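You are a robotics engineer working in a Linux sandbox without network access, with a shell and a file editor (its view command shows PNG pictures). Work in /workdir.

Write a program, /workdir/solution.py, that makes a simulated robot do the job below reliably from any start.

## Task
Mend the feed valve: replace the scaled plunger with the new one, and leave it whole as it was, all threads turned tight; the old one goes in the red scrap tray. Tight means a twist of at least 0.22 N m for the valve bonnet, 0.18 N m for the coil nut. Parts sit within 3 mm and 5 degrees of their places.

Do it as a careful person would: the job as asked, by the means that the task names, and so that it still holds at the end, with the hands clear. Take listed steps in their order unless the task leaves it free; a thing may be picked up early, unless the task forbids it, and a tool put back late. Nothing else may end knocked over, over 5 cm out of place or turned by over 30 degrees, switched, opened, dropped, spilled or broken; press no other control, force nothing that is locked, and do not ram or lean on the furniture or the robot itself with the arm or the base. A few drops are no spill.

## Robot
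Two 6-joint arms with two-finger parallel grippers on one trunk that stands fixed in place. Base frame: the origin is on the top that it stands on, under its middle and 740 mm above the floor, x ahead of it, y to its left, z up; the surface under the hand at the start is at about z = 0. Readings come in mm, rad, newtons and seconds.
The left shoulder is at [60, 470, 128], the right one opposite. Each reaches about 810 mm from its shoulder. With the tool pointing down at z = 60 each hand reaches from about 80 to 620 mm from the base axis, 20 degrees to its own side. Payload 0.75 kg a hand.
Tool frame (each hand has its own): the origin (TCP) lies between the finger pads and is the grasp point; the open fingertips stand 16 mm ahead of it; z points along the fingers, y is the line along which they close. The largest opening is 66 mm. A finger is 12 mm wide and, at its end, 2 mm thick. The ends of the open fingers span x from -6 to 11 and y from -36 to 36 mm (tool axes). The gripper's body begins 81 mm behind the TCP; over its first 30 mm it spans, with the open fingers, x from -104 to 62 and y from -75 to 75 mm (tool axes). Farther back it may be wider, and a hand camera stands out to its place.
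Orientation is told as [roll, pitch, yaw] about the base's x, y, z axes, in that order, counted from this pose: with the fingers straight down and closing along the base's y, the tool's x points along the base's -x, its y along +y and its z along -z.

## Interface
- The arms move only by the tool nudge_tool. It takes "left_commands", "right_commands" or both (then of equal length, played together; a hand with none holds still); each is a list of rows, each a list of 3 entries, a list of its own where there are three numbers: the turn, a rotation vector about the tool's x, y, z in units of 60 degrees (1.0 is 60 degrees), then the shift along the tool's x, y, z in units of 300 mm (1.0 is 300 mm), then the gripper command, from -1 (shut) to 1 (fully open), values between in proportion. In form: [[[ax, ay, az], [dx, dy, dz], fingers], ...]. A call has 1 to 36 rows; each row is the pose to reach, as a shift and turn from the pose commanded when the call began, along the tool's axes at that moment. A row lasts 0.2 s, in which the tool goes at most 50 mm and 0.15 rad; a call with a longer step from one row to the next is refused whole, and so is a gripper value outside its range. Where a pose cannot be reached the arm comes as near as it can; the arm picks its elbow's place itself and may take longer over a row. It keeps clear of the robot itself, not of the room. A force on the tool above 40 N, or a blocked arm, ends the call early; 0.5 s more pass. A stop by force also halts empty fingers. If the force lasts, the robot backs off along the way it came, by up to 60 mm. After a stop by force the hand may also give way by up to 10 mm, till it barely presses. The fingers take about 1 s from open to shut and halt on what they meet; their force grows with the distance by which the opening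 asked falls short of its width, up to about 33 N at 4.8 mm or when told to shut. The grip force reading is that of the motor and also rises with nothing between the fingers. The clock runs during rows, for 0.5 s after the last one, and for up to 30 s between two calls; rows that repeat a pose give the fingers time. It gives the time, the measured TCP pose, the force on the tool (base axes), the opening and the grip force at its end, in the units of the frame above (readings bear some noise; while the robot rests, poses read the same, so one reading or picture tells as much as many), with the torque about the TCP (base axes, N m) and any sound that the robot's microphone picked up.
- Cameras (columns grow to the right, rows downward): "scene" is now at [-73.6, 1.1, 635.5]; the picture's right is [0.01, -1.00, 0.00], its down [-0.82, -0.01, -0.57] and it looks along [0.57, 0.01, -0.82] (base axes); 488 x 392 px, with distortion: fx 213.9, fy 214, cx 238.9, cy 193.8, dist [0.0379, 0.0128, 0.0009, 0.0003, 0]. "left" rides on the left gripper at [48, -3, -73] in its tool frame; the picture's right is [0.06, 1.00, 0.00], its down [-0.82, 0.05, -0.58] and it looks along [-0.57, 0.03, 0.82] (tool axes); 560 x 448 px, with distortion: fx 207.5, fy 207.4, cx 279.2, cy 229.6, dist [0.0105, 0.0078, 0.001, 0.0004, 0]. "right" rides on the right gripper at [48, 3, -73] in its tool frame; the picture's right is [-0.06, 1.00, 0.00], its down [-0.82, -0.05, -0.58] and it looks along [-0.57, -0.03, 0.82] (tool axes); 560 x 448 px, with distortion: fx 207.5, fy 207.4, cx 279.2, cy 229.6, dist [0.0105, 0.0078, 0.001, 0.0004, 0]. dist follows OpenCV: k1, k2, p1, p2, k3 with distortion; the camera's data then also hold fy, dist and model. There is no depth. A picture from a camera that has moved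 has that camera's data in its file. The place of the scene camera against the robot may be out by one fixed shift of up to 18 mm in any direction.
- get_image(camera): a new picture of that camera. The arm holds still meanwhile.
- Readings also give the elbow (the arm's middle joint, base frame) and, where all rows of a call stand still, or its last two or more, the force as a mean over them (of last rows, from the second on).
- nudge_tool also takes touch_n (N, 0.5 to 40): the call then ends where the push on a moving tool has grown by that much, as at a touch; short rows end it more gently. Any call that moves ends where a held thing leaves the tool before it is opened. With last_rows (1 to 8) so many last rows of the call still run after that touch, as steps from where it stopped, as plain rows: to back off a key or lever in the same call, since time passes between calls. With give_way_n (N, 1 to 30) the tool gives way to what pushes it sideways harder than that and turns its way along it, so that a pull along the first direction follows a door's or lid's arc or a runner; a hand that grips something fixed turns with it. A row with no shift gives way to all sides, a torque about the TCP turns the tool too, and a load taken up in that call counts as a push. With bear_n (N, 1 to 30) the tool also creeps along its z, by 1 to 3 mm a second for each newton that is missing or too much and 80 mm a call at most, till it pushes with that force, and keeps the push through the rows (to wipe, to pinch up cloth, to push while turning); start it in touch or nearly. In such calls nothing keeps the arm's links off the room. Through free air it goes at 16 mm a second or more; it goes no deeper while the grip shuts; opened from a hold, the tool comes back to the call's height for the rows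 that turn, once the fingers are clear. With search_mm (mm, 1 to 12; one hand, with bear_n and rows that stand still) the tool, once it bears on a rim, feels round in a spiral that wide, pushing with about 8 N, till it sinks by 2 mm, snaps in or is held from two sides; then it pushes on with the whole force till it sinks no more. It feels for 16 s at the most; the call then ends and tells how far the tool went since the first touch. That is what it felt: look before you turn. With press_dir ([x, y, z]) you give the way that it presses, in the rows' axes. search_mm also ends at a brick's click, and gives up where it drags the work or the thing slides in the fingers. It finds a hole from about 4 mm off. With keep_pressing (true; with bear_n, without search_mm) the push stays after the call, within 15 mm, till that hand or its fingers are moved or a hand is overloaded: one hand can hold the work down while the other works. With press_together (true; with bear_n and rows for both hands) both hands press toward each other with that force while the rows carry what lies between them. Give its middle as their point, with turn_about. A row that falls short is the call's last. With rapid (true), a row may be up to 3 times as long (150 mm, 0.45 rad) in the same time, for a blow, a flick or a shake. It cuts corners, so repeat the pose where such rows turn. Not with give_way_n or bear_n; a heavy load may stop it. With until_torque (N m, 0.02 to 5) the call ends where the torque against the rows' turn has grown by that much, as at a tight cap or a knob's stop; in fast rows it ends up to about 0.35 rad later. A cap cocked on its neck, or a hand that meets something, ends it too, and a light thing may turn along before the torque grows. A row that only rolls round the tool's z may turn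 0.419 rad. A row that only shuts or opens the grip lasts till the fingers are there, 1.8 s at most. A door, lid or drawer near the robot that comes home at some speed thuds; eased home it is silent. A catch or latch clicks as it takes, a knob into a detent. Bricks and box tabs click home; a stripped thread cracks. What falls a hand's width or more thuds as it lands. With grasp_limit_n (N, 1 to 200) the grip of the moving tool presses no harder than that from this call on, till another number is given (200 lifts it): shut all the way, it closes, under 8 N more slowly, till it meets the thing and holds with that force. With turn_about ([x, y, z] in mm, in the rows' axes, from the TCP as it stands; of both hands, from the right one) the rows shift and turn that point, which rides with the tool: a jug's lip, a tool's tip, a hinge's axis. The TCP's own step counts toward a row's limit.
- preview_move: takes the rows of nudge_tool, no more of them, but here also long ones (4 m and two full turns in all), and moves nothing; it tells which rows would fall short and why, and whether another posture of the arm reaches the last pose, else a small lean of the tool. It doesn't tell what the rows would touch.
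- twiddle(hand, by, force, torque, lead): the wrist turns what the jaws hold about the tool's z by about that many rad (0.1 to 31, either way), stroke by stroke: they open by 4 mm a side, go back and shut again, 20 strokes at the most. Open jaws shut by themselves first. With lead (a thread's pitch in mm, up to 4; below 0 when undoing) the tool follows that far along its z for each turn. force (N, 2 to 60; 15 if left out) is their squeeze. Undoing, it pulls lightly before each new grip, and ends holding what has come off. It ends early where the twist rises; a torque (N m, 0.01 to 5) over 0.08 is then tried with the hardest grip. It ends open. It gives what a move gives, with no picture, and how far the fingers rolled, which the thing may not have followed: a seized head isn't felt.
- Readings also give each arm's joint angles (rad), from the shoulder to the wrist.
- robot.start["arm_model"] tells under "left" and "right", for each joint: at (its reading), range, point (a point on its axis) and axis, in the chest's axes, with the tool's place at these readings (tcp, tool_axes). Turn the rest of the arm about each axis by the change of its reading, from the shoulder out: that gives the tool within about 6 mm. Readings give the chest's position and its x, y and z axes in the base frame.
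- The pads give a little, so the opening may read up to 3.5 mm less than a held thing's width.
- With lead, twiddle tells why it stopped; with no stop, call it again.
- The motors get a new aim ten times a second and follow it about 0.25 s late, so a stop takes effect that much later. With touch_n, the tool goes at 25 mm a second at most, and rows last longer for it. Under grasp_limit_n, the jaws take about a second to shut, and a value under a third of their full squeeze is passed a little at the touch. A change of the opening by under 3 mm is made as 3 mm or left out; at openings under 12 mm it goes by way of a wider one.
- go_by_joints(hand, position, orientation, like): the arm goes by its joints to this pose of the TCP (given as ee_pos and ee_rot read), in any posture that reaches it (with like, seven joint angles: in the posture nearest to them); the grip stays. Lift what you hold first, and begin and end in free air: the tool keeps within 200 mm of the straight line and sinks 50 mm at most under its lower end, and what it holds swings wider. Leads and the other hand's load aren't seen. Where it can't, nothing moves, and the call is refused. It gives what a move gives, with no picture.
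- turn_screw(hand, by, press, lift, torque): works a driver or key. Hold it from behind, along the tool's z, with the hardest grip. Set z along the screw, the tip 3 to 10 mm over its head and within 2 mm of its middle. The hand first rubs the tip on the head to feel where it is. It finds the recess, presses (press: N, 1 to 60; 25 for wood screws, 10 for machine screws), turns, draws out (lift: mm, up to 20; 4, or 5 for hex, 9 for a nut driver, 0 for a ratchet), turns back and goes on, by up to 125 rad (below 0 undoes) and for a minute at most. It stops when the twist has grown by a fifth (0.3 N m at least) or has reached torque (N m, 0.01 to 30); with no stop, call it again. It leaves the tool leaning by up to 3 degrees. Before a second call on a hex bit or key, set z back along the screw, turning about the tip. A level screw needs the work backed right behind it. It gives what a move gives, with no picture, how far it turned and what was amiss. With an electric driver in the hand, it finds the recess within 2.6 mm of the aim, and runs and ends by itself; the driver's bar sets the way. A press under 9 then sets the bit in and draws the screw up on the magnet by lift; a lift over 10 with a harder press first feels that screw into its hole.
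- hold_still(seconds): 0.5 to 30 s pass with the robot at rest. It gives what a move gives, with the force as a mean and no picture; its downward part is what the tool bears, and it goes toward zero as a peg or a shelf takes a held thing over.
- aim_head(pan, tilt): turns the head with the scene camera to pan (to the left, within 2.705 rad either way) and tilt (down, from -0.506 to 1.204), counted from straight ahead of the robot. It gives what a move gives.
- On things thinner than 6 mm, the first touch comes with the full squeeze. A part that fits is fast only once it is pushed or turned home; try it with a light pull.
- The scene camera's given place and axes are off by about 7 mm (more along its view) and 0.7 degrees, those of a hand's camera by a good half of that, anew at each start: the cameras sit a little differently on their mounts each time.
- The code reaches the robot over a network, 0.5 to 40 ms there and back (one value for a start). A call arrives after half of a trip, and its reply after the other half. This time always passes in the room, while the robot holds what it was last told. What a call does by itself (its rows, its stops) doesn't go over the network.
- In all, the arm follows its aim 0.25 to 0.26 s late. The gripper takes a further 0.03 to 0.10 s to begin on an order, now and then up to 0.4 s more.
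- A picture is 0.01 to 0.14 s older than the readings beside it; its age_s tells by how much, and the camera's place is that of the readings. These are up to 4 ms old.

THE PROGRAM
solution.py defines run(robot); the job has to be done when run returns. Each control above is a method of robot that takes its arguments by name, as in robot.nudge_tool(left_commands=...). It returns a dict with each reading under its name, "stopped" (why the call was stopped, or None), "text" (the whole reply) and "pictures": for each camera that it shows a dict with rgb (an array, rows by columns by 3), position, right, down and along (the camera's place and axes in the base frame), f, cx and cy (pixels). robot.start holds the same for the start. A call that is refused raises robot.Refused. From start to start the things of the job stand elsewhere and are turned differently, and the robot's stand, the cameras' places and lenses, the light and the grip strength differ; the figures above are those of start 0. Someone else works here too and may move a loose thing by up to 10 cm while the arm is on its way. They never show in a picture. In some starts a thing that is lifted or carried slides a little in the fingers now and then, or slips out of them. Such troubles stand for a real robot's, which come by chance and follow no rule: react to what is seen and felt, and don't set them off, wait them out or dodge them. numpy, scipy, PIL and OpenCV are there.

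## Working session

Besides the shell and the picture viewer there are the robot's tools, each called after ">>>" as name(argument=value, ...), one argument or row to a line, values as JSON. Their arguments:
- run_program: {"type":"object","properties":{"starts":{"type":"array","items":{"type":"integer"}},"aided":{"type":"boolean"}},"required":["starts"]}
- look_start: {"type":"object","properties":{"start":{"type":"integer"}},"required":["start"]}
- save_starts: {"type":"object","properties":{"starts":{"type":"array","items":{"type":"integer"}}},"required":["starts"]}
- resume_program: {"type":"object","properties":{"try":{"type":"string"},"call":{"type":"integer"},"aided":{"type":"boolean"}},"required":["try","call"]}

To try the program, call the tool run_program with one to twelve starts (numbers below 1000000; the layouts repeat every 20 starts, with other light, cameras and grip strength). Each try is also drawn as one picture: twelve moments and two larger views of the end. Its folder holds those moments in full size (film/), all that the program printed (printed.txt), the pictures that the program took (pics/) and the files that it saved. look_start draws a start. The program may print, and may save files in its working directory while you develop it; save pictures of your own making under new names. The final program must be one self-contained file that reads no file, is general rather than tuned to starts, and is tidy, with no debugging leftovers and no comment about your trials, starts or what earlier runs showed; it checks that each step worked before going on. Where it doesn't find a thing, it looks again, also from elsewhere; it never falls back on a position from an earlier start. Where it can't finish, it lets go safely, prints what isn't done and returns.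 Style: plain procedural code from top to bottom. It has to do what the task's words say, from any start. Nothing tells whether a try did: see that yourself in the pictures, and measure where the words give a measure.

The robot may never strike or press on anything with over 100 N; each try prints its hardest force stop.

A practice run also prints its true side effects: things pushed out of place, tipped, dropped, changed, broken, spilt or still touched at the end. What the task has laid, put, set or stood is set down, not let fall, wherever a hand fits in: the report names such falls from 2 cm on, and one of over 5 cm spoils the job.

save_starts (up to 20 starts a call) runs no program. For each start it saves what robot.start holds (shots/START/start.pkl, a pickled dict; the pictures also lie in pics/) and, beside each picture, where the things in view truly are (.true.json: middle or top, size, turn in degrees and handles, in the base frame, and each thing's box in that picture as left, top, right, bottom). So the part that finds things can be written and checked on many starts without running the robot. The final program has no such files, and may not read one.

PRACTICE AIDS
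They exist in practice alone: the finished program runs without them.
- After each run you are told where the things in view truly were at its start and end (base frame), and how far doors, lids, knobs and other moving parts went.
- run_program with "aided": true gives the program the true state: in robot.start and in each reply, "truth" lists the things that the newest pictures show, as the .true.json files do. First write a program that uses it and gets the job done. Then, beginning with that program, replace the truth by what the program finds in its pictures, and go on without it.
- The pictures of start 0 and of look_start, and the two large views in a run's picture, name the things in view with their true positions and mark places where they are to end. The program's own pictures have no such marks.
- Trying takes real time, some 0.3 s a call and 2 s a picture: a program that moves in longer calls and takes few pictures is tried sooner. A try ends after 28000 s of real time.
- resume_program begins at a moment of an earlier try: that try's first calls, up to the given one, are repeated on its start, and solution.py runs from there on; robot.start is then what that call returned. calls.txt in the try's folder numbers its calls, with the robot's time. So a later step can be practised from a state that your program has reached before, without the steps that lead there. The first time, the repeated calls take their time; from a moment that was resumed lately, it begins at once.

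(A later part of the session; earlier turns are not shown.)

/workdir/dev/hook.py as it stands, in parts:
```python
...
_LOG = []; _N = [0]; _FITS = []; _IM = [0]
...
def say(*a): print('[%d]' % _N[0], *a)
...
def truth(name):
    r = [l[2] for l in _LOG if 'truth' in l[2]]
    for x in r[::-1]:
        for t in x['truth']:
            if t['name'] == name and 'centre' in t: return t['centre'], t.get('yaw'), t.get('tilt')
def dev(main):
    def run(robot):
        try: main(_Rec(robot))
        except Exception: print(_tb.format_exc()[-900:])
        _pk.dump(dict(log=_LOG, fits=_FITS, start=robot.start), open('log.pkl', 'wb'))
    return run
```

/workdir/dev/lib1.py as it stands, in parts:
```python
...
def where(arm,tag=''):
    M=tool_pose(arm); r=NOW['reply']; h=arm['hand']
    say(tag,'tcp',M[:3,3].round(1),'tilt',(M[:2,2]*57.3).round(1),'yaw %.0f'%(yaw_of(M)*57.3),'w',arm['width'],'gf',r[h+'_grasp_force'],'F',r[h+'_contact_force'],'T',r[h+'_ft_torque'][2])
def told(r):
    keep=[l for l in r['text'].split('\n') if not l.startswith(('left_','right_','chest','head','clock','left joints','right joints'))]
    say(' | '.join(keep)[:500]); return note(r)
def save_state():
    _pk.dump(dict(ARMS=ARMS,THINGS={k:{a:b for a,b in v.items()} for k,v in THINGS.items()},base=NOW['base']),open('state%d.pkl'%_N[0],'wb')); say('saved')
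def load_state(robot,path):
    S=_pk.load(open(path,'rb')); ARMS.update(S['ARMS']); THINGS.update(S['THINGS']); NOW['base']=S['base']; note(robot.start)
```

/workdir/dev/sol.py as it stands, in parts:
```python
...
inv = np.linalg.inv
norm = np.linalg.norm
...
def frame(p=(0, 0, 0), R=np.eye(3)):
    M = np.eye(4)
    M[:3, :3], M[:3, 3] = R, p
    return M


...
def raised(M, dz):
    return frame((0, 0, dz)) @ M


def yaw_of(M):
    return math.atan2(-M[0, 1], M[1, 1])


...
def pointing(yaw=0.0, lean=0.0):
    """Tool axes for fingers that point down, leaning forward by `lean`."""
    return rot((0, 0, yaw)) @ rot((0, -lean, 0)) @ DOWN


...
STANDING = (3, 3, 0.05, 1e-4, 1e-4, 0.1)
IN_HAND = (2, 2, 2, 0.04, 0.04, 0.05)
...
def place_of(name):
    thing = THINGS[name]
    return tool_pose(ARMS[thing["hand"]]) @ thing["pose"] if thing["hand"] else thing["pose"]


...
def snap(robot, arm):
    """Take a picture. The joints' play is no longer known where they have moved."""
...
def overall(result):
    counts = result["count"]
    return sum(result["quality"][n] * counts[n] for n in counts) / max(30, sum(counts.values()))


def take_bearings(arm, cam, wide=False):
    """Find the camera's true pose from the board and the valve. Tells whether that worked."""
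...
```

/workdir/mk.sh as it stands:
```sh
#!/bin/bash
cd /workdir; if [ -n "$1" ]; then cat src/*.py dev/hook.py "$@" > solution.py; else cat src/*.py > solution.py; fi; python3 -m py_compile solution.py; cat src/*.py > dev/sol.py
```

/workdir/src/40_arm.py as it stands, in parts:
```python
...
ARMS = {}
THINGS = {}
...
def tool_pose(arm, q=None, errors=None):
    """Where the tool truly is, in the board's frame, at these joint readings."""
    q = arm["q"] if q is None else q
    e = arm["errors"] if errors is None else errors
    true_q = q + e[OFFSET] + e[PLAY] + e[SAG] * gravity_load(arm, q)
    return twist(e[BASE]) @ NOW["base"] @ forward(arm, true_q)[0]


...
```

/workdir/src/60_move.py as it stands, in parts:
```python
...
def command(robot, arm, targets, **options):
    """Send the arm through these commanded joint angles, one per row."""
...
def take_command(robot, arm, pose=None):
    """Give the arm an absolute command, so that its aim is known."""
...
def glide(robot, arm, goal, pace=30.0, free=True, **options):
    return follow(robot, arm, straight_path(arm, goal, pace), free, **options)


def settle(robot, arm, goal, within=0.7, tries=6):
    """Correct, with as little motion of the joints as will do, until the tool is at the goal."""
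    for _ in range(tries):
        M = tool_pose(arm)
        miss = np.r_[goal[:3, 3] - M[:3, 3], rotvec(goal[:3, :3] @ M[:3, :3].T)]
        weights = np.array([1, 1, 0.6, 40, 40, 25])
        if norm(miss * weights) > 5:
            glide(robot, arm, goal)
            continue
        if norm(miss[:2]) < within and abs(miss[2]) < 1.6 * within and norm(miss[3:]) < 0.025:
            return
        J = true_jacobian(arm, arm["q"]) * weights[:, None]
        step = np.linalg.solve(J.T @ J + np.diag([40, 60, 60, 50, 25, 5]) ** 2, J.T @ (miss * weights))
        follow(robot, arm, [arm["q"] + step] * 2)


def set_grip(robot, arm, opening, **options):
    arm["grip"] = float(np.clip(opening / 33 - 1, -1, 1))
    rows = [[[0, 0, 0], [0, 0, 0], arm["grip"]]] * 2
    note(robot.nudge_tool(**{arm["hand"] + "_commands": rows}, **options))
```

```bash
cd /workdir && cat dev/mont.py | head -30; ls runs/009_start0 runs/009_start0/pics | head -60; cat runs/009_start0/calls.txt | tail -8 | cut -c1-200; python3 - <<'E'
import pickle
L=pickle.load(open('/workdir/runs/009_start0/log.pkl','rb'))
for i in (33,36,39): print(L['log'][i][2]['text'].split('right_ee_pos')[1],[k for k in L['log'][i][2] if not k.startswith(('left','right_'))])
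E
```

```text
import sys,glob
from PIL import Image,ImageDraw
def mont(files,out='/tmp/m.png',cols=3,crop=None,scale=1,flip=False):
    ims=[]
    for f in files:
        im=Image.open(f).convert('RGB')
        if crop: im=im.crop(crop)
        if scale!=1: im=im.resize((int(im.width*scale),int(im.height*scale)),Image.LANCZOS)
        if flip and 'scene' not in f: im=im.rotate(180)
        ImageDraw.Draw(im).text((3,3),'/'.join(f.split('/')[-3:][::2]),fill=(255,255,0))
        ims.append(im)
    w=max(i.width for i in ims);h=max(i.height for i in ims)
    cols=min(cols,len(ims))
    W=Image.new('RGB',(w*cols,h*((len(ims)+cols-1)//cols)))
    for k,i in enumerate(ims): W.paste(i,((k%cols)*w,(k//cols)*h))
    W.save(out)
if __name__=='__main__':
    import argparse
    a=argparse.ArgumentParser();a.add_argument('f',nargs='+');a.add_argument('-o',default='/tmp/m.png');a.add_argument('-c',type=int,default=3);a.add_argument('-s',type=float,default=1);a.add_argument('-r',action='store_true');a.add_argument('-k',default=None)
    a=a.parse_args(); mont(a.f,a.o,a.c,tuple(map(int,a.k.split(','))) if a.k else None,a.s,a.r)
runs/009_start0:
calls.txt
film
film.png
log.pkl
pics
printed.txt
solution.py
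state36.pkl
state42.pkl

runs/009_start0/pics:
000_left.json
000_left.png
000_right.json
000_right.png
000_scene.json
000_scene.png
005_left.json
005_left.png
007_left.json
007_left.png
010_left.json
010_left.png
012_left.json
012_left.png
014_right.json
014_right.png
017_right.json
017_right.png
019_right.json
019_right.png
022_right.json
022_right.png
032_right.json
032_right.png
041_right.json
041_right.png
042_left.json
042_left.png
045_right.json
045_right.png
046_left.json
046_left.png
049_right.json
049_right.png
050_left.json
050_left.png
35 42.3 s get_image
36 42.5 s get_image
37 53.3 s twiddle
38 53.4 s get_image
39 53.4 s get_image
40 83.9 s twiddle
41 83.9 s get_image
42 83.9 s get_image
: [356.3, -25.2, 150.3]
right_ee_rot: [0.016, 0.056, -0.037]
right_contact_force: [9.6, 12.1, 1.6]
right_ft_torque: [0.01, 0.07, 0.09]
right_grip_width: 42.0
right_grasp_force: 0.0
right_joint angles: [0.962, 0.703, 0.0, 0.763, 0.056, 1.693, 1.005]
right_elbow: [197.2, -272.9, 318.0]
right joints allow a turn about the tool's z of: [1.92, -4.014]
chest position: [-0.1, -0.0, 128.1]
chest axes: [[1.0, 0.0, 0.0], [0.0, 1.0, 0.0], [0.0, 0.0, 1.0]]
head pan, tilt: [0.014, 0.969] ['stopped', 'text', 'clock', "right joints allow a turn about the tool's z of", 'chest position', 'chest axes', 'head pan, tilt', 'truth']
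: [355.6, -26.6, 151.4]
right_ee_rot: [-0.01, -0.056, 2.95]
right_contact_force: [-1.2, -1.3, -0.9]
right_mean force: [-1.08, -1.97, -0.51]
right_ft_torque: [-0.05, 0.03, 0.02]
right_grip_width: 42.2
right_grasp_force: 0.2
right_joint angles: [0.962, 0.691, 0.0, 0.782, 0.054, 1.682, -1.983]
right_elbow: [196.0, -276.0, 320.8]
chest position: [-0.1, -0.0, 128.1]
chest axes: [[1.0, 0.0, 0.0], [0.0, 1.0, 0.0], [0.0, 0.0, 1.0]]
head pan, tilt: [0.014, 0.969]
fingers rolled: -3.002
strokes: 2 ['stopped', 'text', 'clock', 'chest position', 'chest axes', 'head pan, tilt', 'fingers rolled', 'strokes', 'truth']
: [354.9, -26.7, 150.9]
right_ee_rot: [-0.047, -0.019, -2.255]
right_contact_force: [-2.5, -3.4, 0.3]
right_ft_torque: [0.11, 0.03, -0.07]
right_grip_width: 26.9
right_grasp_force: 16.4
right_joint angles: [0.965, 0.689, 0.0, 0.785, 0.049, 1.681, -3.058]
right_elbow: [194.9, -274.9, 322.1]
chest position: [-0.1, -0.0, 128.1]
chest axes: [[1.0, 0.0, 0.0], [0.0, 1.0, 0.0], [0.0, 0.0, 1.0]]
head pan, tilt: [0.014, 0.969]
fingers rolled: -0.75
strokes: 4
stopped: the arm has no room for the strokes ['stopped', 'text', 'clock', 'chest position', 'chest axes', 'head pan, tilt', 'fingers rolled', 'strokes', 'truth']
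```

```bash
cd /workdir && P=runs/009_start0/pics; python3 dev/mont.py $P/041_right.png $P/042_left.png $P/045_right.png $P/049_right.png -c 2 -r
```

```text
(no output)
```

View /tmp/m.png

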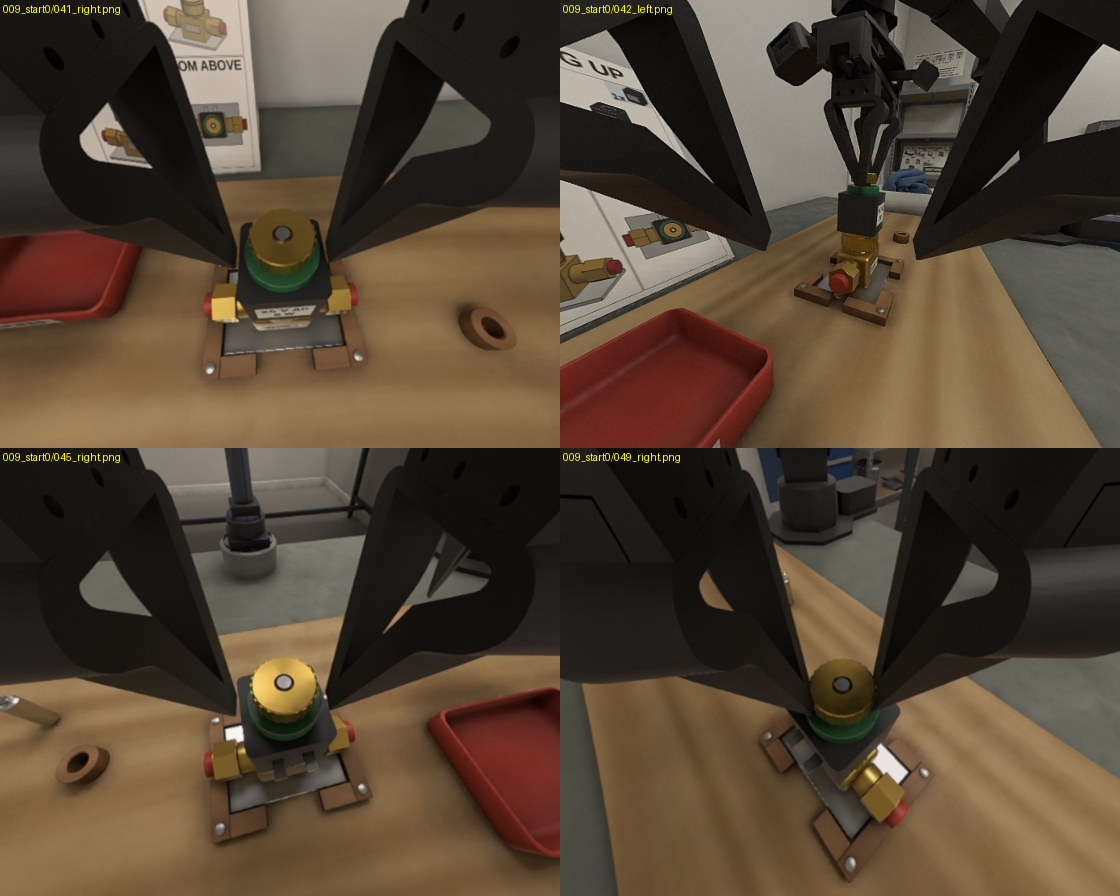

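```bash
cd /workdir && cat >> dev/lib1.py <<'E'
def roll_to(robot,arm,angle,**o):
    n=max(1,math.ceil(abs(angle-arm['q'][5])/0.4)); T=[]
    for u in np.arange(1,n+1)/n:
        a=arm['aim'].copy(); a[5]+=u*(angle-a[5]); T.append(a)
    return command(robot,arm,T,**o)
E
cat > dev/exp3.py <<'E'
def main(robot):
    load_state(robot,'/workdir/runs/009_start0/state36.pkl'); arm=ARMS['right']; L=ARMS['left']
    roll_to(robot,arm,2.0); where(arm)
    told(robot.twiddle(hand='right',by=-31.0,force=20,torque=0.6,lead=-1.25)); where(arm)
    snap(robot,arm); snap(robot,L); say(truth('coil nut'))
    save_state()
run=dev(main)
E
./mk.sh dev/lib1.py dev/exp3.py
```

```text
(no output)
```

>>> resume_program(
  try="009_start0",
  call=36,
  aided=true,
)

```text
start 0: the program ran to its end; ended at 82 s after 4 calls; force stops 0; side effects: feed nut is still touched; picture: runs/010_start0/film.png
truly, at the start (base frame, mm): new plunger middle [271.0, -237.0, 38.0], turned 171.0 degrees; valve coil middle [360.0, -20.0, 101.0], turned -90.0 degrees; coil washer middle [355.0, -20.0, 126.0], turned -90.0 degrees; valve bonnet middle [355.0, -20.0, 102.0], turned -90.0 degrees; coil nut middle [355.0, -20.0, 137.0], turned -90.0 degrees; red scrap tray top [405.0, 190.0, 16.0], turned -180.0 degrees; feed valve body middle [355.0, -20.0, 43.0], turned -90.0 degrees; valve kit board middle [355.0, -20.0, 14.0], turned -90.0 degrees; red scrap tray middle [405.0, 190.0, 26.0], turned -90.0 degrees; valve leaflet middle [643.0, 209.0, 133.0], turned -89.0 degrees; red plug middle [224.0, 438.0, 7.0], turned -90.0 degrees
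truly, at the end (base frame, mm): new plunger middle [271.0, -237.0, 38.0], turned 171.0 degrees; valve coil middle [359.0, -20.0, 101.0], turned -90.0 degrees; coil washer middle [355.0, -20.0, 126.0], turned -90.0 degrees; valve bonnet middle [355.0, -20.0, 102.0], turned -90.0 degrees; coil nut middle [355.0, -20.0, 138.0], turned 179.0 degrees; feed valve body middle [355.0, -20.0, 43.0], turned -90.0 degrees; valve kit board middle [355.0, -20.0, 14.0], turned -90.0 degrees; red scrap tray middle [405.0, 190.0, 26.0], turned -90.0 degrees; valve leaflet middle [643.0, 209.0, 133.0], turned -89.0 degrees; red plug middle [224.0, 438.0, 7.0], turned -90.0 degrees; red lead middle [381.0, 451.0, 3.0]; red plug middle [224.0, 462.0, 7.0], turned -90.0 degrees; yellow plug middle [224.0, 485.0, 7.0], turned -90.0 degrees; yellow lead middle [381.0, 498.0, 3.0]; yellow plug middle [224.0, 509.0, 7.0], turned -90.0 degrees; green plug middle [224.0, 532.0, 7.0], turned -90.0 degrees
[1]  tcp [  0.3   0.4 147.1] tilt [0.1 0.2] yaw -56 w 42.0 gf 0.0 F [9.0, 13.0, 3.7] T 0.12
  [2] STOPPED the arm has no room for the strokes
[2] fingers rolled: -4.765 | strokes: 5 | stopped: the arm has no room for the strokes
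[2]  tcp [ -0.8  -0.9 149.9] tilt [ 0.7 -0.2] yaw -127 w 27.0 gf 18.2 F [-2.2, -3.1, -0.6] T -0.08
[4] ([355.0, -20.0, 138.0], 179.0, 0)
[4] saved
```

```bash
cd /workdir && cat >> dev/lib1.py <<'E'
def at_roll(arm,p):
    """upright tool pose at p with the present roll"""
    return frame(p,pointing(yaw_of(tool_pose(arm))))
def undo(robot,arm,name,z,width,n,watch=None,pull=5):
    for i in range(n):
        roll_to(robot,arm,2.6); g=at_roll(arm,(0,0,z)); settle(robot,arm,g,within=1.0,tries=3)
        set_grip(robot,arm,0); z0=tool_pose(arm)[2,3]; where(arm,'shut')
        glide(robot,arm,raised(tool_pose(arm),pull),free=False); z1=tool_pose(arm)[2,3]
        roll_to(robot,arm,-2.6); z2=tool_pose(arm)[2,3]
        if watch: snap(robot,watch)
        where(arm,'rise %.1f %.1f %s'%(z1-z0,z2-z0,truth(name)))
        if z2-z0>pull-1.2: return True
        take_command(robot,arm)
        set_grip(robot,arm,width+10); z+=0.8
E
cat > dev/exp3.py <<'E'
def main(robot):
    load_state(robot,'/workdir/runs/009_start0/state36.pkl'); arm=ARMS['right']; L=ARMS['left']
    undo(robot,arm,'coil nut',147.5,28,8,L,pull=7)
    snap(robot,arm)
    save_state()
run=dev(main)
E
./mk.sh dev/lib1.py dev/exp3.py
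```

```text
(no output)
```

>>> resume_program(
  try="009_start0",
  call=36,
  aided=true,
)

```text
start 0: the program ran to its end; ended at 146 s after 78 calls; force stops 0; side effects: none; picture: runs/011_start0/film.png
truly, at the start (base frame, mm): new plunger middle [271.0, -237.0, 38.0], turned 171.0 degrees; valve coil middle [360.0, -20.0, 101.0], turned -90.0 degrees; coil washer middle [355.0, -20.0, 126.0], turned -90.0 degrees; valve bonnet middle [355.0, -20.0, 102.0], turned -90.0 degrees; coil nut middle [355.0, -20.0, 137.0], turned -90.0 degrees; red scrap tray top [405.0, 190.0, 16.0], turned -180.0 degrees; feed valve body middle [355.0, -20.0, 43.0], turned -90.0 degrees; valve kit board middle [355.0, -20.0, 14.0], turned -90.0 degrees; red scrap tray middle [405.0, 190.0, 26.0], turned -90.0 degrees; valve leaflet middle [643.0, 209.0, 133.0], turned -89.0 degrees; red plug middle [224.0, 438.0, 7.0], turned -90.0 degrees
truly, at the end (base frame, mm): new plunger middle [271.0, -237.0, 38.0], turned 171.0 degrees; valve coil middle [360.0, -20.0, 101.0], turned -89.0 degrees; coil washer middle [355.0, -20.0, 126.0], turned -82.0 degrees; valve bonnet middle [355.0, -20.0, 102.0], turned -90.0 degrees; coil nut middle [355.0, -20.0, 145.0], turned 131.0 degrees; feed valve body middle [355.0, -20.0, 43.0], turned -90.0 degrees; valve kit board middle [355.0, -20.0, 14.0], turned -90.0 degrees; red scrap tray middle [405.0, 190.0, 26.0], turned -90.0 degrees; valve leaflet middle [643.0, 209.0, 133.0], turned -89.0 degrees; red plug middle [224.0, 438.0, 7.0], turned -90.0 degrees; red lead middle [381.0, 451.0, 3.0]; red plug middle [224.0, 462.0, 7.0], turned -90.0 degrees; yellow plug middle [224.0, 485.0, 7.0], turned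 -90.0 degrees; yellow lead middle [381.0, 498.0, 3.0]; yellow plug middle [224.0, 509.0, 7.0], turned -90.0 degrees; green plug middle [224.0, 532.0, 7.0], turned -90.0 degrees
[2] shut tcp [  0.2  -0.4 147.6] tilt [-0.  -0.2] yaw -91 w 26.9 gf 33.1 F [2.0, 3.8, 0.3] T 0.03
[5] rise -0.1 1.4 ([355.0, -20.0, 138.0], -153.0, 0) tcp [ -0.6  -0.1 148.9] tilt [-0.3 -1. ] yaw -154 w 26.9 gf 33.2 F [-4.3, -6.6, 0.9] T -0.1
[12] shut tcp [  0.7  -0.4 146.5] tilt [-0.6 -1.3] yaw -91 w 26.9 gf 32.8 F [-2.5, -1.9, 2.2] T 0.06
[15] rise 0.1 1.7 ([355.0, -20.0, 139.0], 141.0, 0) tcp [ -0.4  -0.1 148.2] tilt [-1.  -2.1] yaw -154 w 26.9 gf 33.5 F [-7.9, -9.9, -6.1] T -0.1
[22] shut tcp [  0.    0.5 148.7] tilt [-0.8 -1.8] yaw -91 w 26.7 gf 33.2 F [7.6, 12.6, 0.6] T -0.05
[25] rise 0.1 2.0 ([355.0, -20.0, 140.0], 73.0, 0) tcp [  1.    0.6 150.6] tilt [-1.  -2.4] yaw -154 w 26.2 gf 33.3 F [-1.7, -1.0, 1.0] T -0.09
[32] shut tcp [  0.5  -0.7 152.6] tilt [-1.1 -2. ] yaw -91 w 26.4 gf 33.6 F [6.7, 10.5, 2.9] T -0.04
[35] rise -0.3 1.6 ([355.0, -20.0, 141.0], 11.0, 0) tcp [ -0.4   0.4 154.2] tilt [-1.4 -2.5] yaw -154 w 26.2 gf 33.1 F [7.7, 11.1, 5.5] T -0.09
[42] shut tcp [  0.7   0.6 152.6] tilt [-1.5 -2.5] yaw -91 w 26.4 gf 32.4 F [-3.3, -6.8, -0.1] T 0.06
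[45] rise 0.0 1.0 ([355.0, -20.0, 142.0], -49.0, 0) tcp [  1.1   0.3 153.6] tilt [-1.8 -3.2] yaw -155 w 26.4 gf 32.5 F [6.2, 10.0, 5.1] T -0.08
[52] shut tcp [  0.5   1.  150.9] tilt [-2.  -3.1] yaw -91 w 26.4 gf 32.7 F [4.5, 7.1, -0.4] T -0.14
[55] rise 0.6 1.5 ([355.0, -20.0, 143.0], -110.0, 0) tcp [  1.1   0.4 152.4] tilt [-2.2 -3.8] yaw -154 w 26.2 gf 33.2 F [-5.2, -8.1, 0.7] T -0.07
[62] shut tcp [  0.8   0.7 152.4] tilt [-2.  -3.3] yaw -91 w 26.4 gf 33.1 F [10.6, 14.0, 2.6] T -0.1
[65] rise -0.1 0.1 ([355.0, -20.0, 144.0], -170.0, 0) tcp [  1.1   0.7 152.5] tilt [-2.3 -3.9] yaw -154 w 26.2 gf 33.0 F [6.2, 10.3, 5.0] T -0.12
[72] shut tcp [  0.2   0.2 153.9] tilt [-2.4 -3.5] yaw -91 w 26.5 gf 32.7 F [2.3, 4.0, -0.2] T -0.09
[75] rise 0.7 1.2 ([355.0, -20.0, 146.0], 130.0, 7) tcp [  0.7   1.2 155.2] tilt [-2.6 -3.8] yaw -154 w 26.4 gf 33.0 F [-5.0, -5.7, -6.0] T -0.09
[78] saved
```

```bash
cd /workdir && P=runs/011_start0/pics; ls $P | grep png | tr '\n' ' '; F=$(ls $P/*left.png | tail -4); python3 dev/mont.py $F -c 4 -r -k 210,200,310,320 -s 3 -o /tmp/a.png;  python3 dev/mont.py $(ls $P/*right.png | tail -1) -r -k 180,100,380,280 -s 2 -o /tmp/b.png; python3 dev/mont.py /tmp/a.png /tmp/b.png -c 1
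```

```text
044_left.png 050_left.png 062_left.png 075_left.png 087_left.png 100_left.png 112_left.png 123_left.png 135_left.png 139_right.png 
```

View /tmp/m.png

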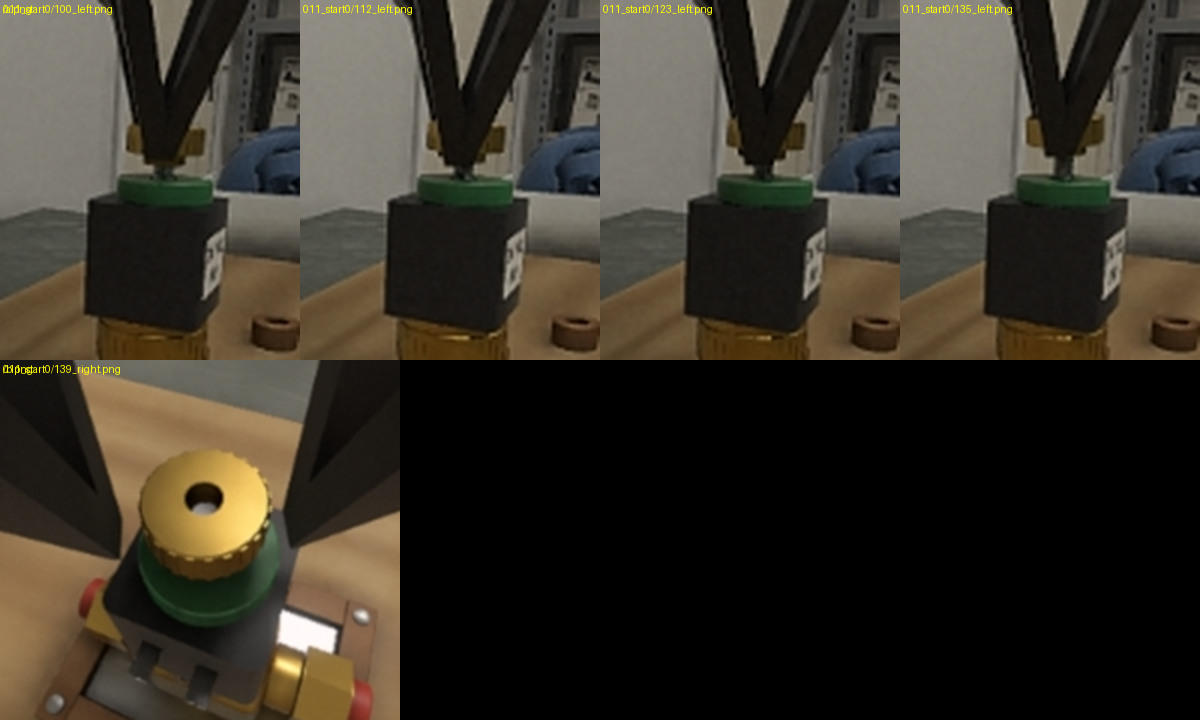

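```bash
cd /workdir && python3 - <<'E'
s=open('/workdir/src/60_move.py').read()
s=s.replace('''        if norm(miss * weights) > 5:
''','''        if norm(miss[:3]) > 4 or norm(miss[3:5]) > 0.018 or abs(miss[5]) > 0.05:
''').replace('''abs(miss[2]) < 1.6 * within and norm(miss[3:]) < 0.025:''','''abs(miss[2]) < 1.6 * within:''')
open('/workdir/src/60_move.py','w').write(s)
E
cat >> dev/lib1.py <<'E'
def hold(arm,name):
    t=THINGS[name]; t['pose']=inv(tool_pose(arm))@t['pose']; t['hand']=arm['hand']; t['freedom']=IN_HAND
def release(robot,arm,name,opening):
    t=THINGS[name]; t['pose']=place_of(name); t['hand']=None; t['freedom']=STANDING; set_grip(robot,arm,opening)
def go(robot,arm,p,yaw=0,lean=0,pace=30,within=None,tag=None):
    g=frame(p,pointing(yaw,lean)); glide(robot,arm,g,pace=pace)
    if within: settle(robot,arm,g,within)
    if tag: where(arm,tag)
def look(robot,arm):
    cam=snap(robot,arm); ok=take_bearings(arm,cam); say('look',ok,round(overall(_FITS[-1]),2)); return cam
def move_part(robot,arm,L,name,tname,z,bottom,width,spot,clear,x=0):
    set_grip(robot,arm,width+14)
    go(robot,arm,(x,0,172),within=1); look(robot,arm)
    go(robot,arm,(x,0,z),pace=12,within=1,tag='at')
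    set_grip(robot,arm,0); where(arm,'shut'); zz=tool_pose(arm)[2,3]; hold(arm,name); snap(robot,arm)
    go(robot,arm,(x,0,zz+clear-bottom),pace=6,tag='lifted'); snap(robot,arm); snap(robot,L); say(truth(tname))
    go(robot,arm,(spot[0],spot[1],zz+clear-bottom))
    go(robot,arm,(spot[0],spot[1],zz+12-bottom+12),tag='over'); snap(robot,arm)
    go(robot,arm,(spot[0],spot[1],zz+12-bottom-1.5),pace=4,tag='down')
    release(robot,arm,name,width+14); snap(robot,arm); say(truth(tname))
    go(robot,arm,(spot[0],spot[1],120),pace=20); snap(robot,arm); go(robot,arm,(spot[0],spot[1],175))
    del THINGS[name]
E
cat > dev/exp3.py <<'E'
def main(robot):
    load_state(robot,'/workdir/runs/011_start0/state78.pkl'); arm=ARMS['right']; L=ARMS['left']
    THINGS['nut']['pose']=frame((0,0,8))
    go(robot,arm,tool_pose(arm)[:3,3]+(0,0,20),yaw=yaw_of(tool_pose(arm))); roll_to(robot,arm,1.0)
    move_part(robot,arm,L,'nut','coil nut',157,138,28,(60,-130),158)
    move_part(robot,arm,L,'washer','coil washer',139.5,122,36,(60,-210),158,x=3)
    move_part(robot,arm,L,'coil','valve coil',108,78.6,44,(-60,-300),156,x=4)
    go(robot,arm,(-10,0,175)); look(robot,arm); snap(robot,L)
    save_state()
run=dev(main)
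E
./mk.sh dev/lib1.py dev/exp3.py; tail -3 runs/011_start0/calls.txt
```

```text
112 145.0 s go_by_joints
113 146.2 s nudge_tool
114 146.2 s get_image
```

>>> resume_program(
  try="011_start0",
  call=114,
  aided=true,
)

```text
start 0: the program ran to its end; ended at 219 s after 62 calls; force stops 0; side effects: none; picture: runs/012_start0/film.png
truly, at the start (base frame, mm): new plunger middle [271.0, -237.0, 38.0], turned 171.0 degrees; valve coil middle [360.0, -20.0, 101.0], turned -90.0 degrees; coil washer middle [355.0, -20.0, 126.0], turned -90.0 degrees; valve bonnet middle [355.0, -20.0, 102.0], turned -90.0 degrees; coil nut middle [355.0, -20.0, 137.0], turned -90.0 degrees; red scrap tray top [405.0, 190.0, 16.0], turned -180.0 degrees; feed valve body middle [355.0, -20.0, 43.0], turned -90.0 degrees; valve kit board middle [355.0, -20.0, 14.0], turned -90.0 degrees; red scrap tray middle [405.0, 190.0, 26.0], turned -90.0 degrees; valve leaflet middle [643.0, 209.0, 133.0], turned -89.0 degrees; red plug middle [224.0, 438.0, 7.0], turned -90.0 degrees
truly, at the end (base frame, mm): new plunger middle [271.0, -237.0, 38.0], turned 171.0 degrees; valve coil middle [297.0, -320.0, 34.0], turned -90.0 degrees; coil washer middle [413.0, -230.0, 16.0], turned -82.0 degrees; valve bonnet middle [355.0, -20.0, 102.0], turned -90.0 degrees; coil nut middle [416.0, -150.0, 19.0], turned 131.0 degrees; red scrap tray top [405.0, 190.0, 16.0], turned -180.0 degrees; feed valve body middle [355.0, -20.0, 43.0], turned -90.0 degrees; red scrap tray middle [405.0, 190.0, 26.0], turned -90.0 degrees; valve kit board middle [355.0, -20.0, 14.0], turned -90.0 degrees; valve leaflet middle [643.0, 209.0, 133.0], turned -89.0 degrees; red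 plug middle [224.0, 438.0, 7.0], turned -90.0 degrees; red lead middle [381.0, 451.0, 3.0]; red plug middle [224.0, 462.0, 7.0], turned -90.0 degrees; yellow plug middle [224.0, 485.0, 7.0], turned -90.0 degrees; yellow lead middle [381.0, 498.0, 3.0]; yellow plug middle [224.0, 509.0, 7.0], turned -90.0 degrees
[5] look True 0.8
[6] at tcp [  0.5  -0.4 156.9] tilt [0.2 0.1] yaw -0 w 42.3 gf 0.2 F [9.6, 12.8, 4.1] T 0.0
[7] shut tcp [ -0.7  -0.4 157.5] tilt [-0.1  0.2] yaw -0 w 26.2 gf 33.5 F [0.0, -0.1, -0.7] T 0.01
[9] lifted tcp [ -0.2  -0.7 176.6] tilt [-0.2 -0.3] yaw -0 w 26.2 gf 32.7 F [-8.3, -12.6, -6.1] T 0.06
[11] ([356.0, -21.0, 164.0], 132.0, 0)
[13] over tcp [  60.6 -130.3   44. ] tilt [-0.1 -0. ] yaw 0 w 26.2 gf 32.9 F [1.2, 1.8, 1.7] T -0.03
[15] down tcp [  59.8 -130.2   30.7] tilt [-0.1 -0.1] yaw -0 w 26.2 gf 32.8 F [3.0, 1.8, 8.1] T 0.08
[17] ([416.0, -150.0, 19.0], 131.0, 0)
[25] look True 0.8
[27] at tcp [  2.8  -0.5 139.2] tilt [0. 0.] yaw 0 w 50.2 gf 0.0 F [0.3, 1.9, 3.3] T 0.12
[28] shut tcp [  3.   -0.6 139.2] tilt [0.1 0. ] yaw -0 w 34.5 gf 32.7 F [-0.4, -0.8, 3.9] T 0.0
[30] lifted tcp [  2.1  -1.  174.1] tilt [-0.4 -0.3] yaw 0 w 34.5 gf 33.5 F [-7.3, -9.0, -3.9] T -0.11
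[32] ([354.0, -21.0, 161.0], -82.0, 1)
[34] over tcp [  58.9 -210.    41.3] tilt [0.1 0.1] yaw 0 w 34.5 gf 33.4 F [1.0, 1.3, 2.8] T 0.08
[36] down tcp [  59.8 -209.8   29.3] tilt [0.2 0.2] yaw 0 w 34.5 gf 32.6 F [1.0, 1.0, 4.8] T 0.07
[38] ([413.0, -230.0, 16.0], -82.0, 0)
[44] look True 0.77
[45] at tcp [  3.9   0.4 108.6] tilt [0.1 0.1] yaw -0 w 58.5 gf 0.0 F [1.6, 1.0, 3.1] T 0.03
[46] shut tcp [  3.3  -0.1 106.5] tilt [-0.2 -0.2] yaw -0 w 43.4 gf 32.7 F [-5.0, -5.8, -1.1] T 0.04
[48] lifted tcp [  3.7   0.5 180.2] tilt [-0.3 -0.3] yaw -0 w 43.4 gf 33.1 F [-9.5, -12.7, -6.6] T -0.03
[50] ([360.0, -20.0, 175.0], -90.0, 0)
[52] over tcp [ -59.9 -298.1   51.9] tilt [-0.3  0.1] yaw 1 w 43.4 gf 33.0 F [-0.4, 1.3, 1.9] T -0.05
[54] down tcp [ -60.3 -299.2   39.3] tilt [-0.2 -0.1] yaw 0 w 43.4 gf 32.4 F [0.5, 1.6, 9.1] T 0.09
[56] ([297.0, -320.0, 34.0], -90.0, 0)
[61] look True 0.77
[62] saved
```

```bash
cd /workdir && P=runs/012_start0/pics; ls $P | grep png | tr '\n' ' '; python3 dev/mont.py $(ls $P/*right.png | tail -22 | awk 'NR==3||NR==5||NR==7||NR==10||NR==14||NR==17||NR==18||NR==21||NR==22') -c 3 -r -k 100,50,460,330 -s 1.2
```

```text
140_right.png 145_right.png 149_right.png 151_right.png 152_left.png 155_right.png 159_right.png 161_right.png 168_right.png 172_right.png 174_right.png 175_left.png 179_right.png 182_right.png 184_right.png 189_right.png 192_right.png 195_right.png 196_left.png 199_right.png 202_right.png 205_right.png 208_right.png 209_left.png 
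```

View /tmp/m.png

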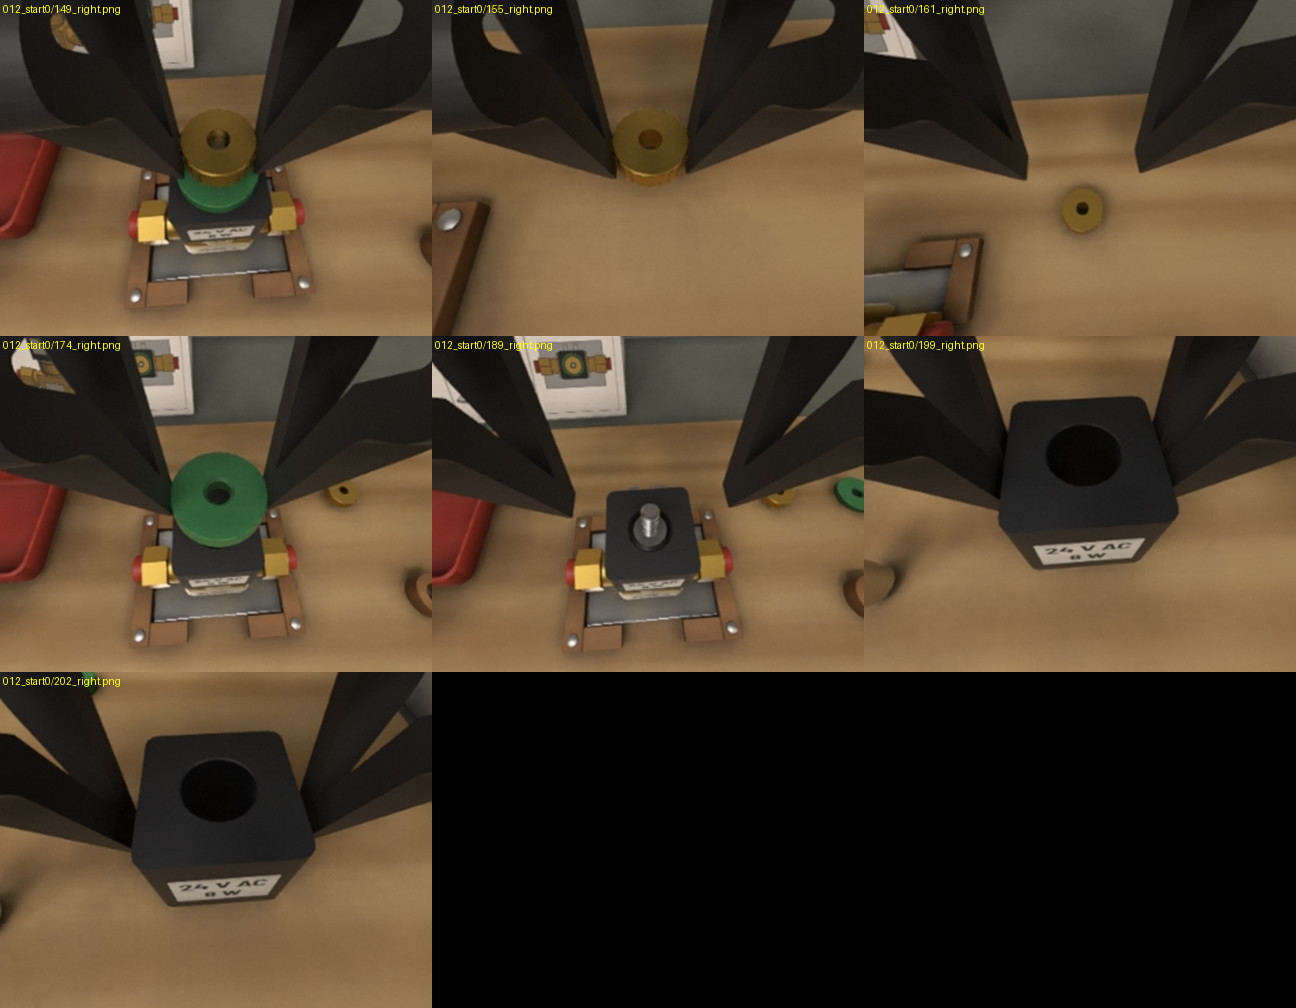

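```bash
cd /workdir && cat >> dev/lib1.py <<'E'
def undo2(robot,arm,name,z,width,n,rise=1.0,watch=None):
    for i in range(n):
        roll_to(robot,arm,2.6); g=at_roll(arm,(0,0,z)); settle(robot,arm,g,within=1.2,tries=3)
        set_grip(robot,arm,0); z0=tool_pose(arm)[2,3]
        roll_to(robot,arm,-2.6); z2=tool_pose(arm)[2,3]
        if watch: snap(robot,watch)
        where(arm,'rise %.1f %s'%(z2-z0,truth(name)))
        set_grip(robot,arm,width+10); z+=rise
E
cat > dev/exp3.py <<'E'
def main(robot):
    load_state(robot,'/workdir/runs/012_start0/state62.pkl'); arm=ARMS['right']; L=ARMS['left']
    set_grip(robot,arm,56)
    go(robot,arm,(0,0,172),within=1); look(robot,arm); go(robot,arm,(0,0,120),within=1); look(robot,arm)
    go(robot,arm,(0,0,80),pace=12,within=1,tag='at'); look(robot,arm)
    undo2(robot,arm,'valve bonnet',80,43,7,1.0,L)
    roll_to(robot,arm,1.0); snap(robot,arm)
    save_state()
run=dev(main)
E
./mk.sh dev/lib1.py dev/exp3.py; tail -1 runs/012_start0/calls.txt
```

```text
176 218.7 s get_image
```

>>> resume_program(
  try="012_start0",
  call=176,
  aided=true,
)

```text
start 0: the program ran to its end; ended at 298 s after 53 calls; force stops 0; side effects: none; picture: runs/013_start0/film.png
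truly, at the start (base frame, mm): new plunger middle [271.0, -237.0, 38.0], turned 171.0 degrees; valve coil middle [360.0, -20.0, 101.0], turned -90.0 degrees; coil washer middle [355.0, -20.0, 126.0], turned -90.0 degrees; valve bonnet middle [355.0, -20.0, 102.0], turned -90.0 degrees; coil nut middle [355.0, -20.0, 137.0], turned -90.0 degrees; red scrap tray top [405.0, 190.0, 16.0], turned -180.0 degrees; feed valve body middle [355.0, -20.0, 43.0], turned -90.0 degrees; valve kit board middle [355.0, -20.0, 14.0], turned -90.0 degrees; red scrap tray middle [405.0, 190.0, 26.0], turned -90.0 degrees; valve leaflet middle [643.0, 209.0, 133.0], turned -89.0 degrees; red plug middle [224.0, 438.0, 7.0], turned -90.0 degrees
truly, at the end (base frame, mm): new plunger middle [271.0, -237.0, 38.0], turned 171.0 degrees; valve coil middle [297.0, -320.0, 34.0], turned -90.0 degrees; coil washer middle [413.0, -230.0, 16.0], turned -82.0 degrees; valve bonnet middle [355.0, -20.0, 108.0], turned -176.0 degrees; coil nut middle [416.0, -150.0, 19.0], turned 131.0 degrees; red scrap tray top [405.0, 190.0, 16.0], turned -180.0 degrees; feed valve body middle [355.0, -19.0, 43.0], turned -90.0 degrees; valve kit board middle [355.0, -20.0, 14.0], turned -90.0 degrees; red scrap tray middle [405.0, 190.0, 26.0], turned -90.0 degrees; valve leaflet middle [643.0, 209.0, 133.0], turned -89.0 degrees; red plug middle [224.0, 438.0, 7.0], turned -90.0 degrees; red lead middle [381.0, 451.0, 3.0]; red plug middle [224.0, 462.0, 7.0], turned -90.0 degrees; yellow plug middle [224.0, 485.0, 7.0], turned -90.0 degrees; yellow lead middle [381.0, 498.0, 3.0]; yellow plug middle [224.0, 509.0, 7.0], turned -90.0 degrees
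[3] look True 0.72
[5] look True 0.71
[6] at tcp [-0.1  0.  79.8] tilt [-0.  -0.1] yaw 0 w 55.4 gf 0.1 F [1.9, 1.8, 3.0] T 0.02
[7] look True 0.66
[12] rise 1.4 ([355.0, -20.0, 103.0], -153.0, 0) tcp [-0.1  0.1 81.4] tilt [-0.   0.1] yaw -154 w 42.5 gf 32.4 F [1.2, 4.1, 0.5] T -0.12
[18] rise 2.1 ([355.0, -20.0, 105.0], 143.0, 0) tcp [-0.5 -0.5 82. ] tilt [-0.2 -0.1] yaw -155 w 42.5 gf 32.9 F [-0.5, 0.7, 6.3] T -0.11
[26] rise 1.8 ([355.0, -20.0, 107.0], 78.0, 0) tcp [ 1.4  0.4 84.2] tilt [0.2 0.4] yaw -155 w 41.8 gf 32.4 F [0.8, 1.9, 0.7] T -0.13
[32] rise 1.7 ([354.0, -20.0, 108.0], 13.0, 1) tcp [-1.1 -0.  84.2] tilt [-0.3  0.1] yaw -155 w 41.1 gf 31.9 F [-2.3, -4.5, 3.8] T -0.12
[39] rise 0.6 ([354.0, -20.0, 108.0], -51.0, 1) tcp [-1.5 -0.3 85.3] tilt [-0.4 -0.2] yaw -154 w 41.1 gf 32.7 F [1.1, 2.1, 0.3] T -0.07
[44] rise -0.6 ([354.0, -21.0, 108.0], -114.0, 0) tcp [-1.3 -1.  84.7] tilt [-0.4 -0.3] yaw -154 w 41.7 gf 32.2 F [1.3, 2.9, 0.5] T -0.09
[50] rise 1.1 ([355.0, -20.0, 108.0], -176.0, 1) tcp [ 2.5  0.9 89.1] tilt [0.6 0.7] yaw -155 w 41.8 gf 32.8 F [5.5, 6.8, -0.7] T -0.05
[53] saved
```

```bash
cd /workdir && cat > dev/exp3.py <<'E'
def main(robot):
    load_state(robot,'/workdir/runs/013_start0/state53.pkl'); arm=ARMS['right']; L=ARMS['left']
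    THINGS['bonnet']['pose']=frame((0,0,6))
    go(robot,arm,(0,0,84),within=.7,tag='at'); set_grip(robot,arm,0); where(arm); hold(arm,'bonnet'); snap(robot,arm); snap(robot,L)
    go(robot,arm,(0,0,104),pace=5,tag='up'); snap(robot,arm); snap(robot,L); say(truth('valve bonnet'))
    go(robot,arm,(0,0,150),pace=5,tag='up'); look(robot,arm); look(robot,L); say([t for t in _LOG[-1][2]['truth'] if 'plunger' in t['name'] or 'bonnet' in t['name']])
    go(robot,L,(-30,110,90),yaw=-1.2,lean=.9); look(robot,L)
    go(robot,L,(-40,150,130),yaw=-1.2,lean=.7)
    go(robot,arm,(-10,-20,150)); look(robot,arm)
    go(robot,arm,(50,-300,150)); go(robot,arm,(50,-300,40),tag='over'); snap(robot,arm)
    go(robot,arm,(50,-300,84-64+12-1.5),pace=4,tag='down'); release(robot,arm,'bonnet',56); snap(robot,arm); say(truth('valve bonnet'))
    go(robot,arm,(50,-300,130),pace=20); snap(robot,arm); say(truth('valve bonnet'))
    go(robot,arm,(-10,0,150)); look(robot,arm); go(robot,arm,(0,0,115)); look(robot,arm);  go(robot,arm,(-10,-200,150))
    save_state()
run=dev(main)
E
./mk.sh dev/lib1.py dev/exp3.py; tail -1 runs/013_start0/calls.txt
```

```text
229 297.6 s get_image
```

>>> resume_program(
  try="013_start0",
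  call=229,
  aided=true,
)

```text
start 0: the program ran to its end; ended at 329 s after 28 calls; force stops 0; side effects: none; picture: runs/014_start0/film.png
truly, at the start (base frame, mm): new plunger middle [271.0, -237.0, 38.0], turned 171.0 degrees; valve coil middle [360.0, -20.0, 101.0], turned -90.0 degrees; coil washer middle [355.0, -20.0, 126.0], turned -90.0 degrees; valve bonnet middle [355.0, -20.0, 102.0], turned -90.0 degrees; coil nut middle [355.0, -20.0, 137.0], turned -90.0 degrees; red scrap tray top [405.0, 190.0, 16.0], turned -180.0 degrees; feed valve body middle [355.0, -20.0, 43.0], turned -90.0 degrees; valve kit board middle [355.0, -20.0, 14.0], turned -90.0 degrees; red scrap tray middle [405.0, 190.0, 26.0], turned -90.0 degrees; valve leaflet middle [643.0, 209.0, 133.0], turned -89.0 degrees; red plug middle [224.0, 438.0, 7.0], turned -90.0 degrees
truly, at the end (base frame, mm): new plunger middle [271.0, -237.0, 38.0], turned 171.0 degrees; valve coil middle [297.0, -320.0, 34.0], turned -90.0 degrees; coil washer middle [413.0, -230.0, 16.0], turned -82.0 degrees; valve bonnet middle [408.0, -321.0, 56.0], turned -176.0 degrees; coil nut middle [416.0, -150.0, 19.0], turned 131.0 degrees; scaled plunger middle [355.0, -21.0, 84.0], turned -85.0 degrees; red scrap tray middle [405.0, 190.0, 26.0], turned -90.0 degrees; feed valve body middle [355.0, -20.0, 43.0], turned -90.0 degrees; valve kit board middle [355.0, -20.0, 14.0], turned -90.0 degrees; valve leaflet middle [643.0, 209.0, 133.0], turned -89.0 degrees; red plug middle [224.0, 438.0, 7.0], turned -90.0 degrees; red lead middle [381.0, 451.0, 3.0]; blue work t-shirt middle [358.0, -558.0, 48.0], its own corners (two of the hem, then the upper outer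 ends) [[349.0, -465.0, 9.0], [377.0, -568.0, 6.0], [228.0, -477.0, 16.0], [417.0, -489.0, 5.0]], the middle of its top edge [326.0, -667.0, 9.0], 12% lying open; red plug middle [224.0, 462.0, 7.0], turned -90.0 degrees; white laundry tote middle [335.0, -566.0, 38.0], turned -180.0 degrees; yellow plug middle [224.0, 485.0, 7.0], turned -90.0 degrees
[1] at tcp [-0.6 -0.1 84.8] tilt [ 0. -0.] yaw 0 w 52.9 gf 0.0 F [0.8, 0.9, 2.3] T 0.12
[2]  tcp [-0.8 -0.  84.8] tilt [-0.  0.] yaw 0 w 42.2 gf 32.8 F [2.2, 1.9, 5.2] T 0.05
[5] up tcp [-1.5 -2.  98.8] tilt [-0.5 -0.7] yaw 0 w 42.2 gf 32.1 F [0.5, 1.7, -5.9] T 0.02
[7] ([355.0, -22.0, 122.0], -175.0, 1)
[8] up tcp [ -0.7  -0.7 145.8] tilt [-0.5 -0.7] yaw 0 w 42.2 gf 32.8 F [-8.5, -11.7, -6.6] T 0.04
[9] look True 0.7
[10] look True 0.81
[10] [{'name': 'new plunger', 'centre': [271.0, -237.0, 38.0], 'size': [14.0, 14.0, 52.0], 'yaw': 171.0, 'tilt': 0, 'foot_top_z': [12.0, 64.0]}, {'name': 'valve bonnet', 'centre': [356.0, -21.0, 169.0], 'size': [43.0, 43.0, 87.0], 'yaw': -175.0, 'tilt': 1, 'foot_top_z': [125.0, 213.0]}, {'name': 'scaled plunger', 'centre': [355.0, -21.0, 84.0], 'size': [14.0, 14.0, 52.0], 'yaw': -90.0, 'tilt': 4, 'foot_top_z': [58.0, 111.0]}]
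[12] look True 0.81
[15] look True 0.8
[17] over tcp [  50.3 -299.7   40.8] tilt [-0.   0.1] yaw 0 w 42.2 gf 32.3 F [1.3, 1.0, 0.0] T -0.01
[19] down tcp [  49.9 -300.2   31.9] tilt [-0.1  0. ] yaw -0 w 42.0 gf 32.7 F [0.7, -0.3, 7.0] T 0.06
[21] ([408.0, -321.0, 56.0], -176.0, 0)
[23] ([408.0, -321.0, 56.0], -176.0, 0)
[25] look True 0.8
[27] look True 0.73
[28] saved
```

```bash
cd /workdir && P=runs/014_start0/pics; ls $P | grep png | tr '\n' ' '; python3 dev/mont.py $(ls $P/*.png | tail -13 | awk 'NR!=2 && NR!=9 && NR!=10' | head -12) -c 4 -r -k 140,70,420,440 -s 1.3
```

```text
271_right.png 274_right.png 275_left.png 277_right.png 278_left.png 280_right.png 281_left.png 284_left.png 287_right.png 290_right.png 293_right.png 295_right.png 298_right.png 300_right.png 
```

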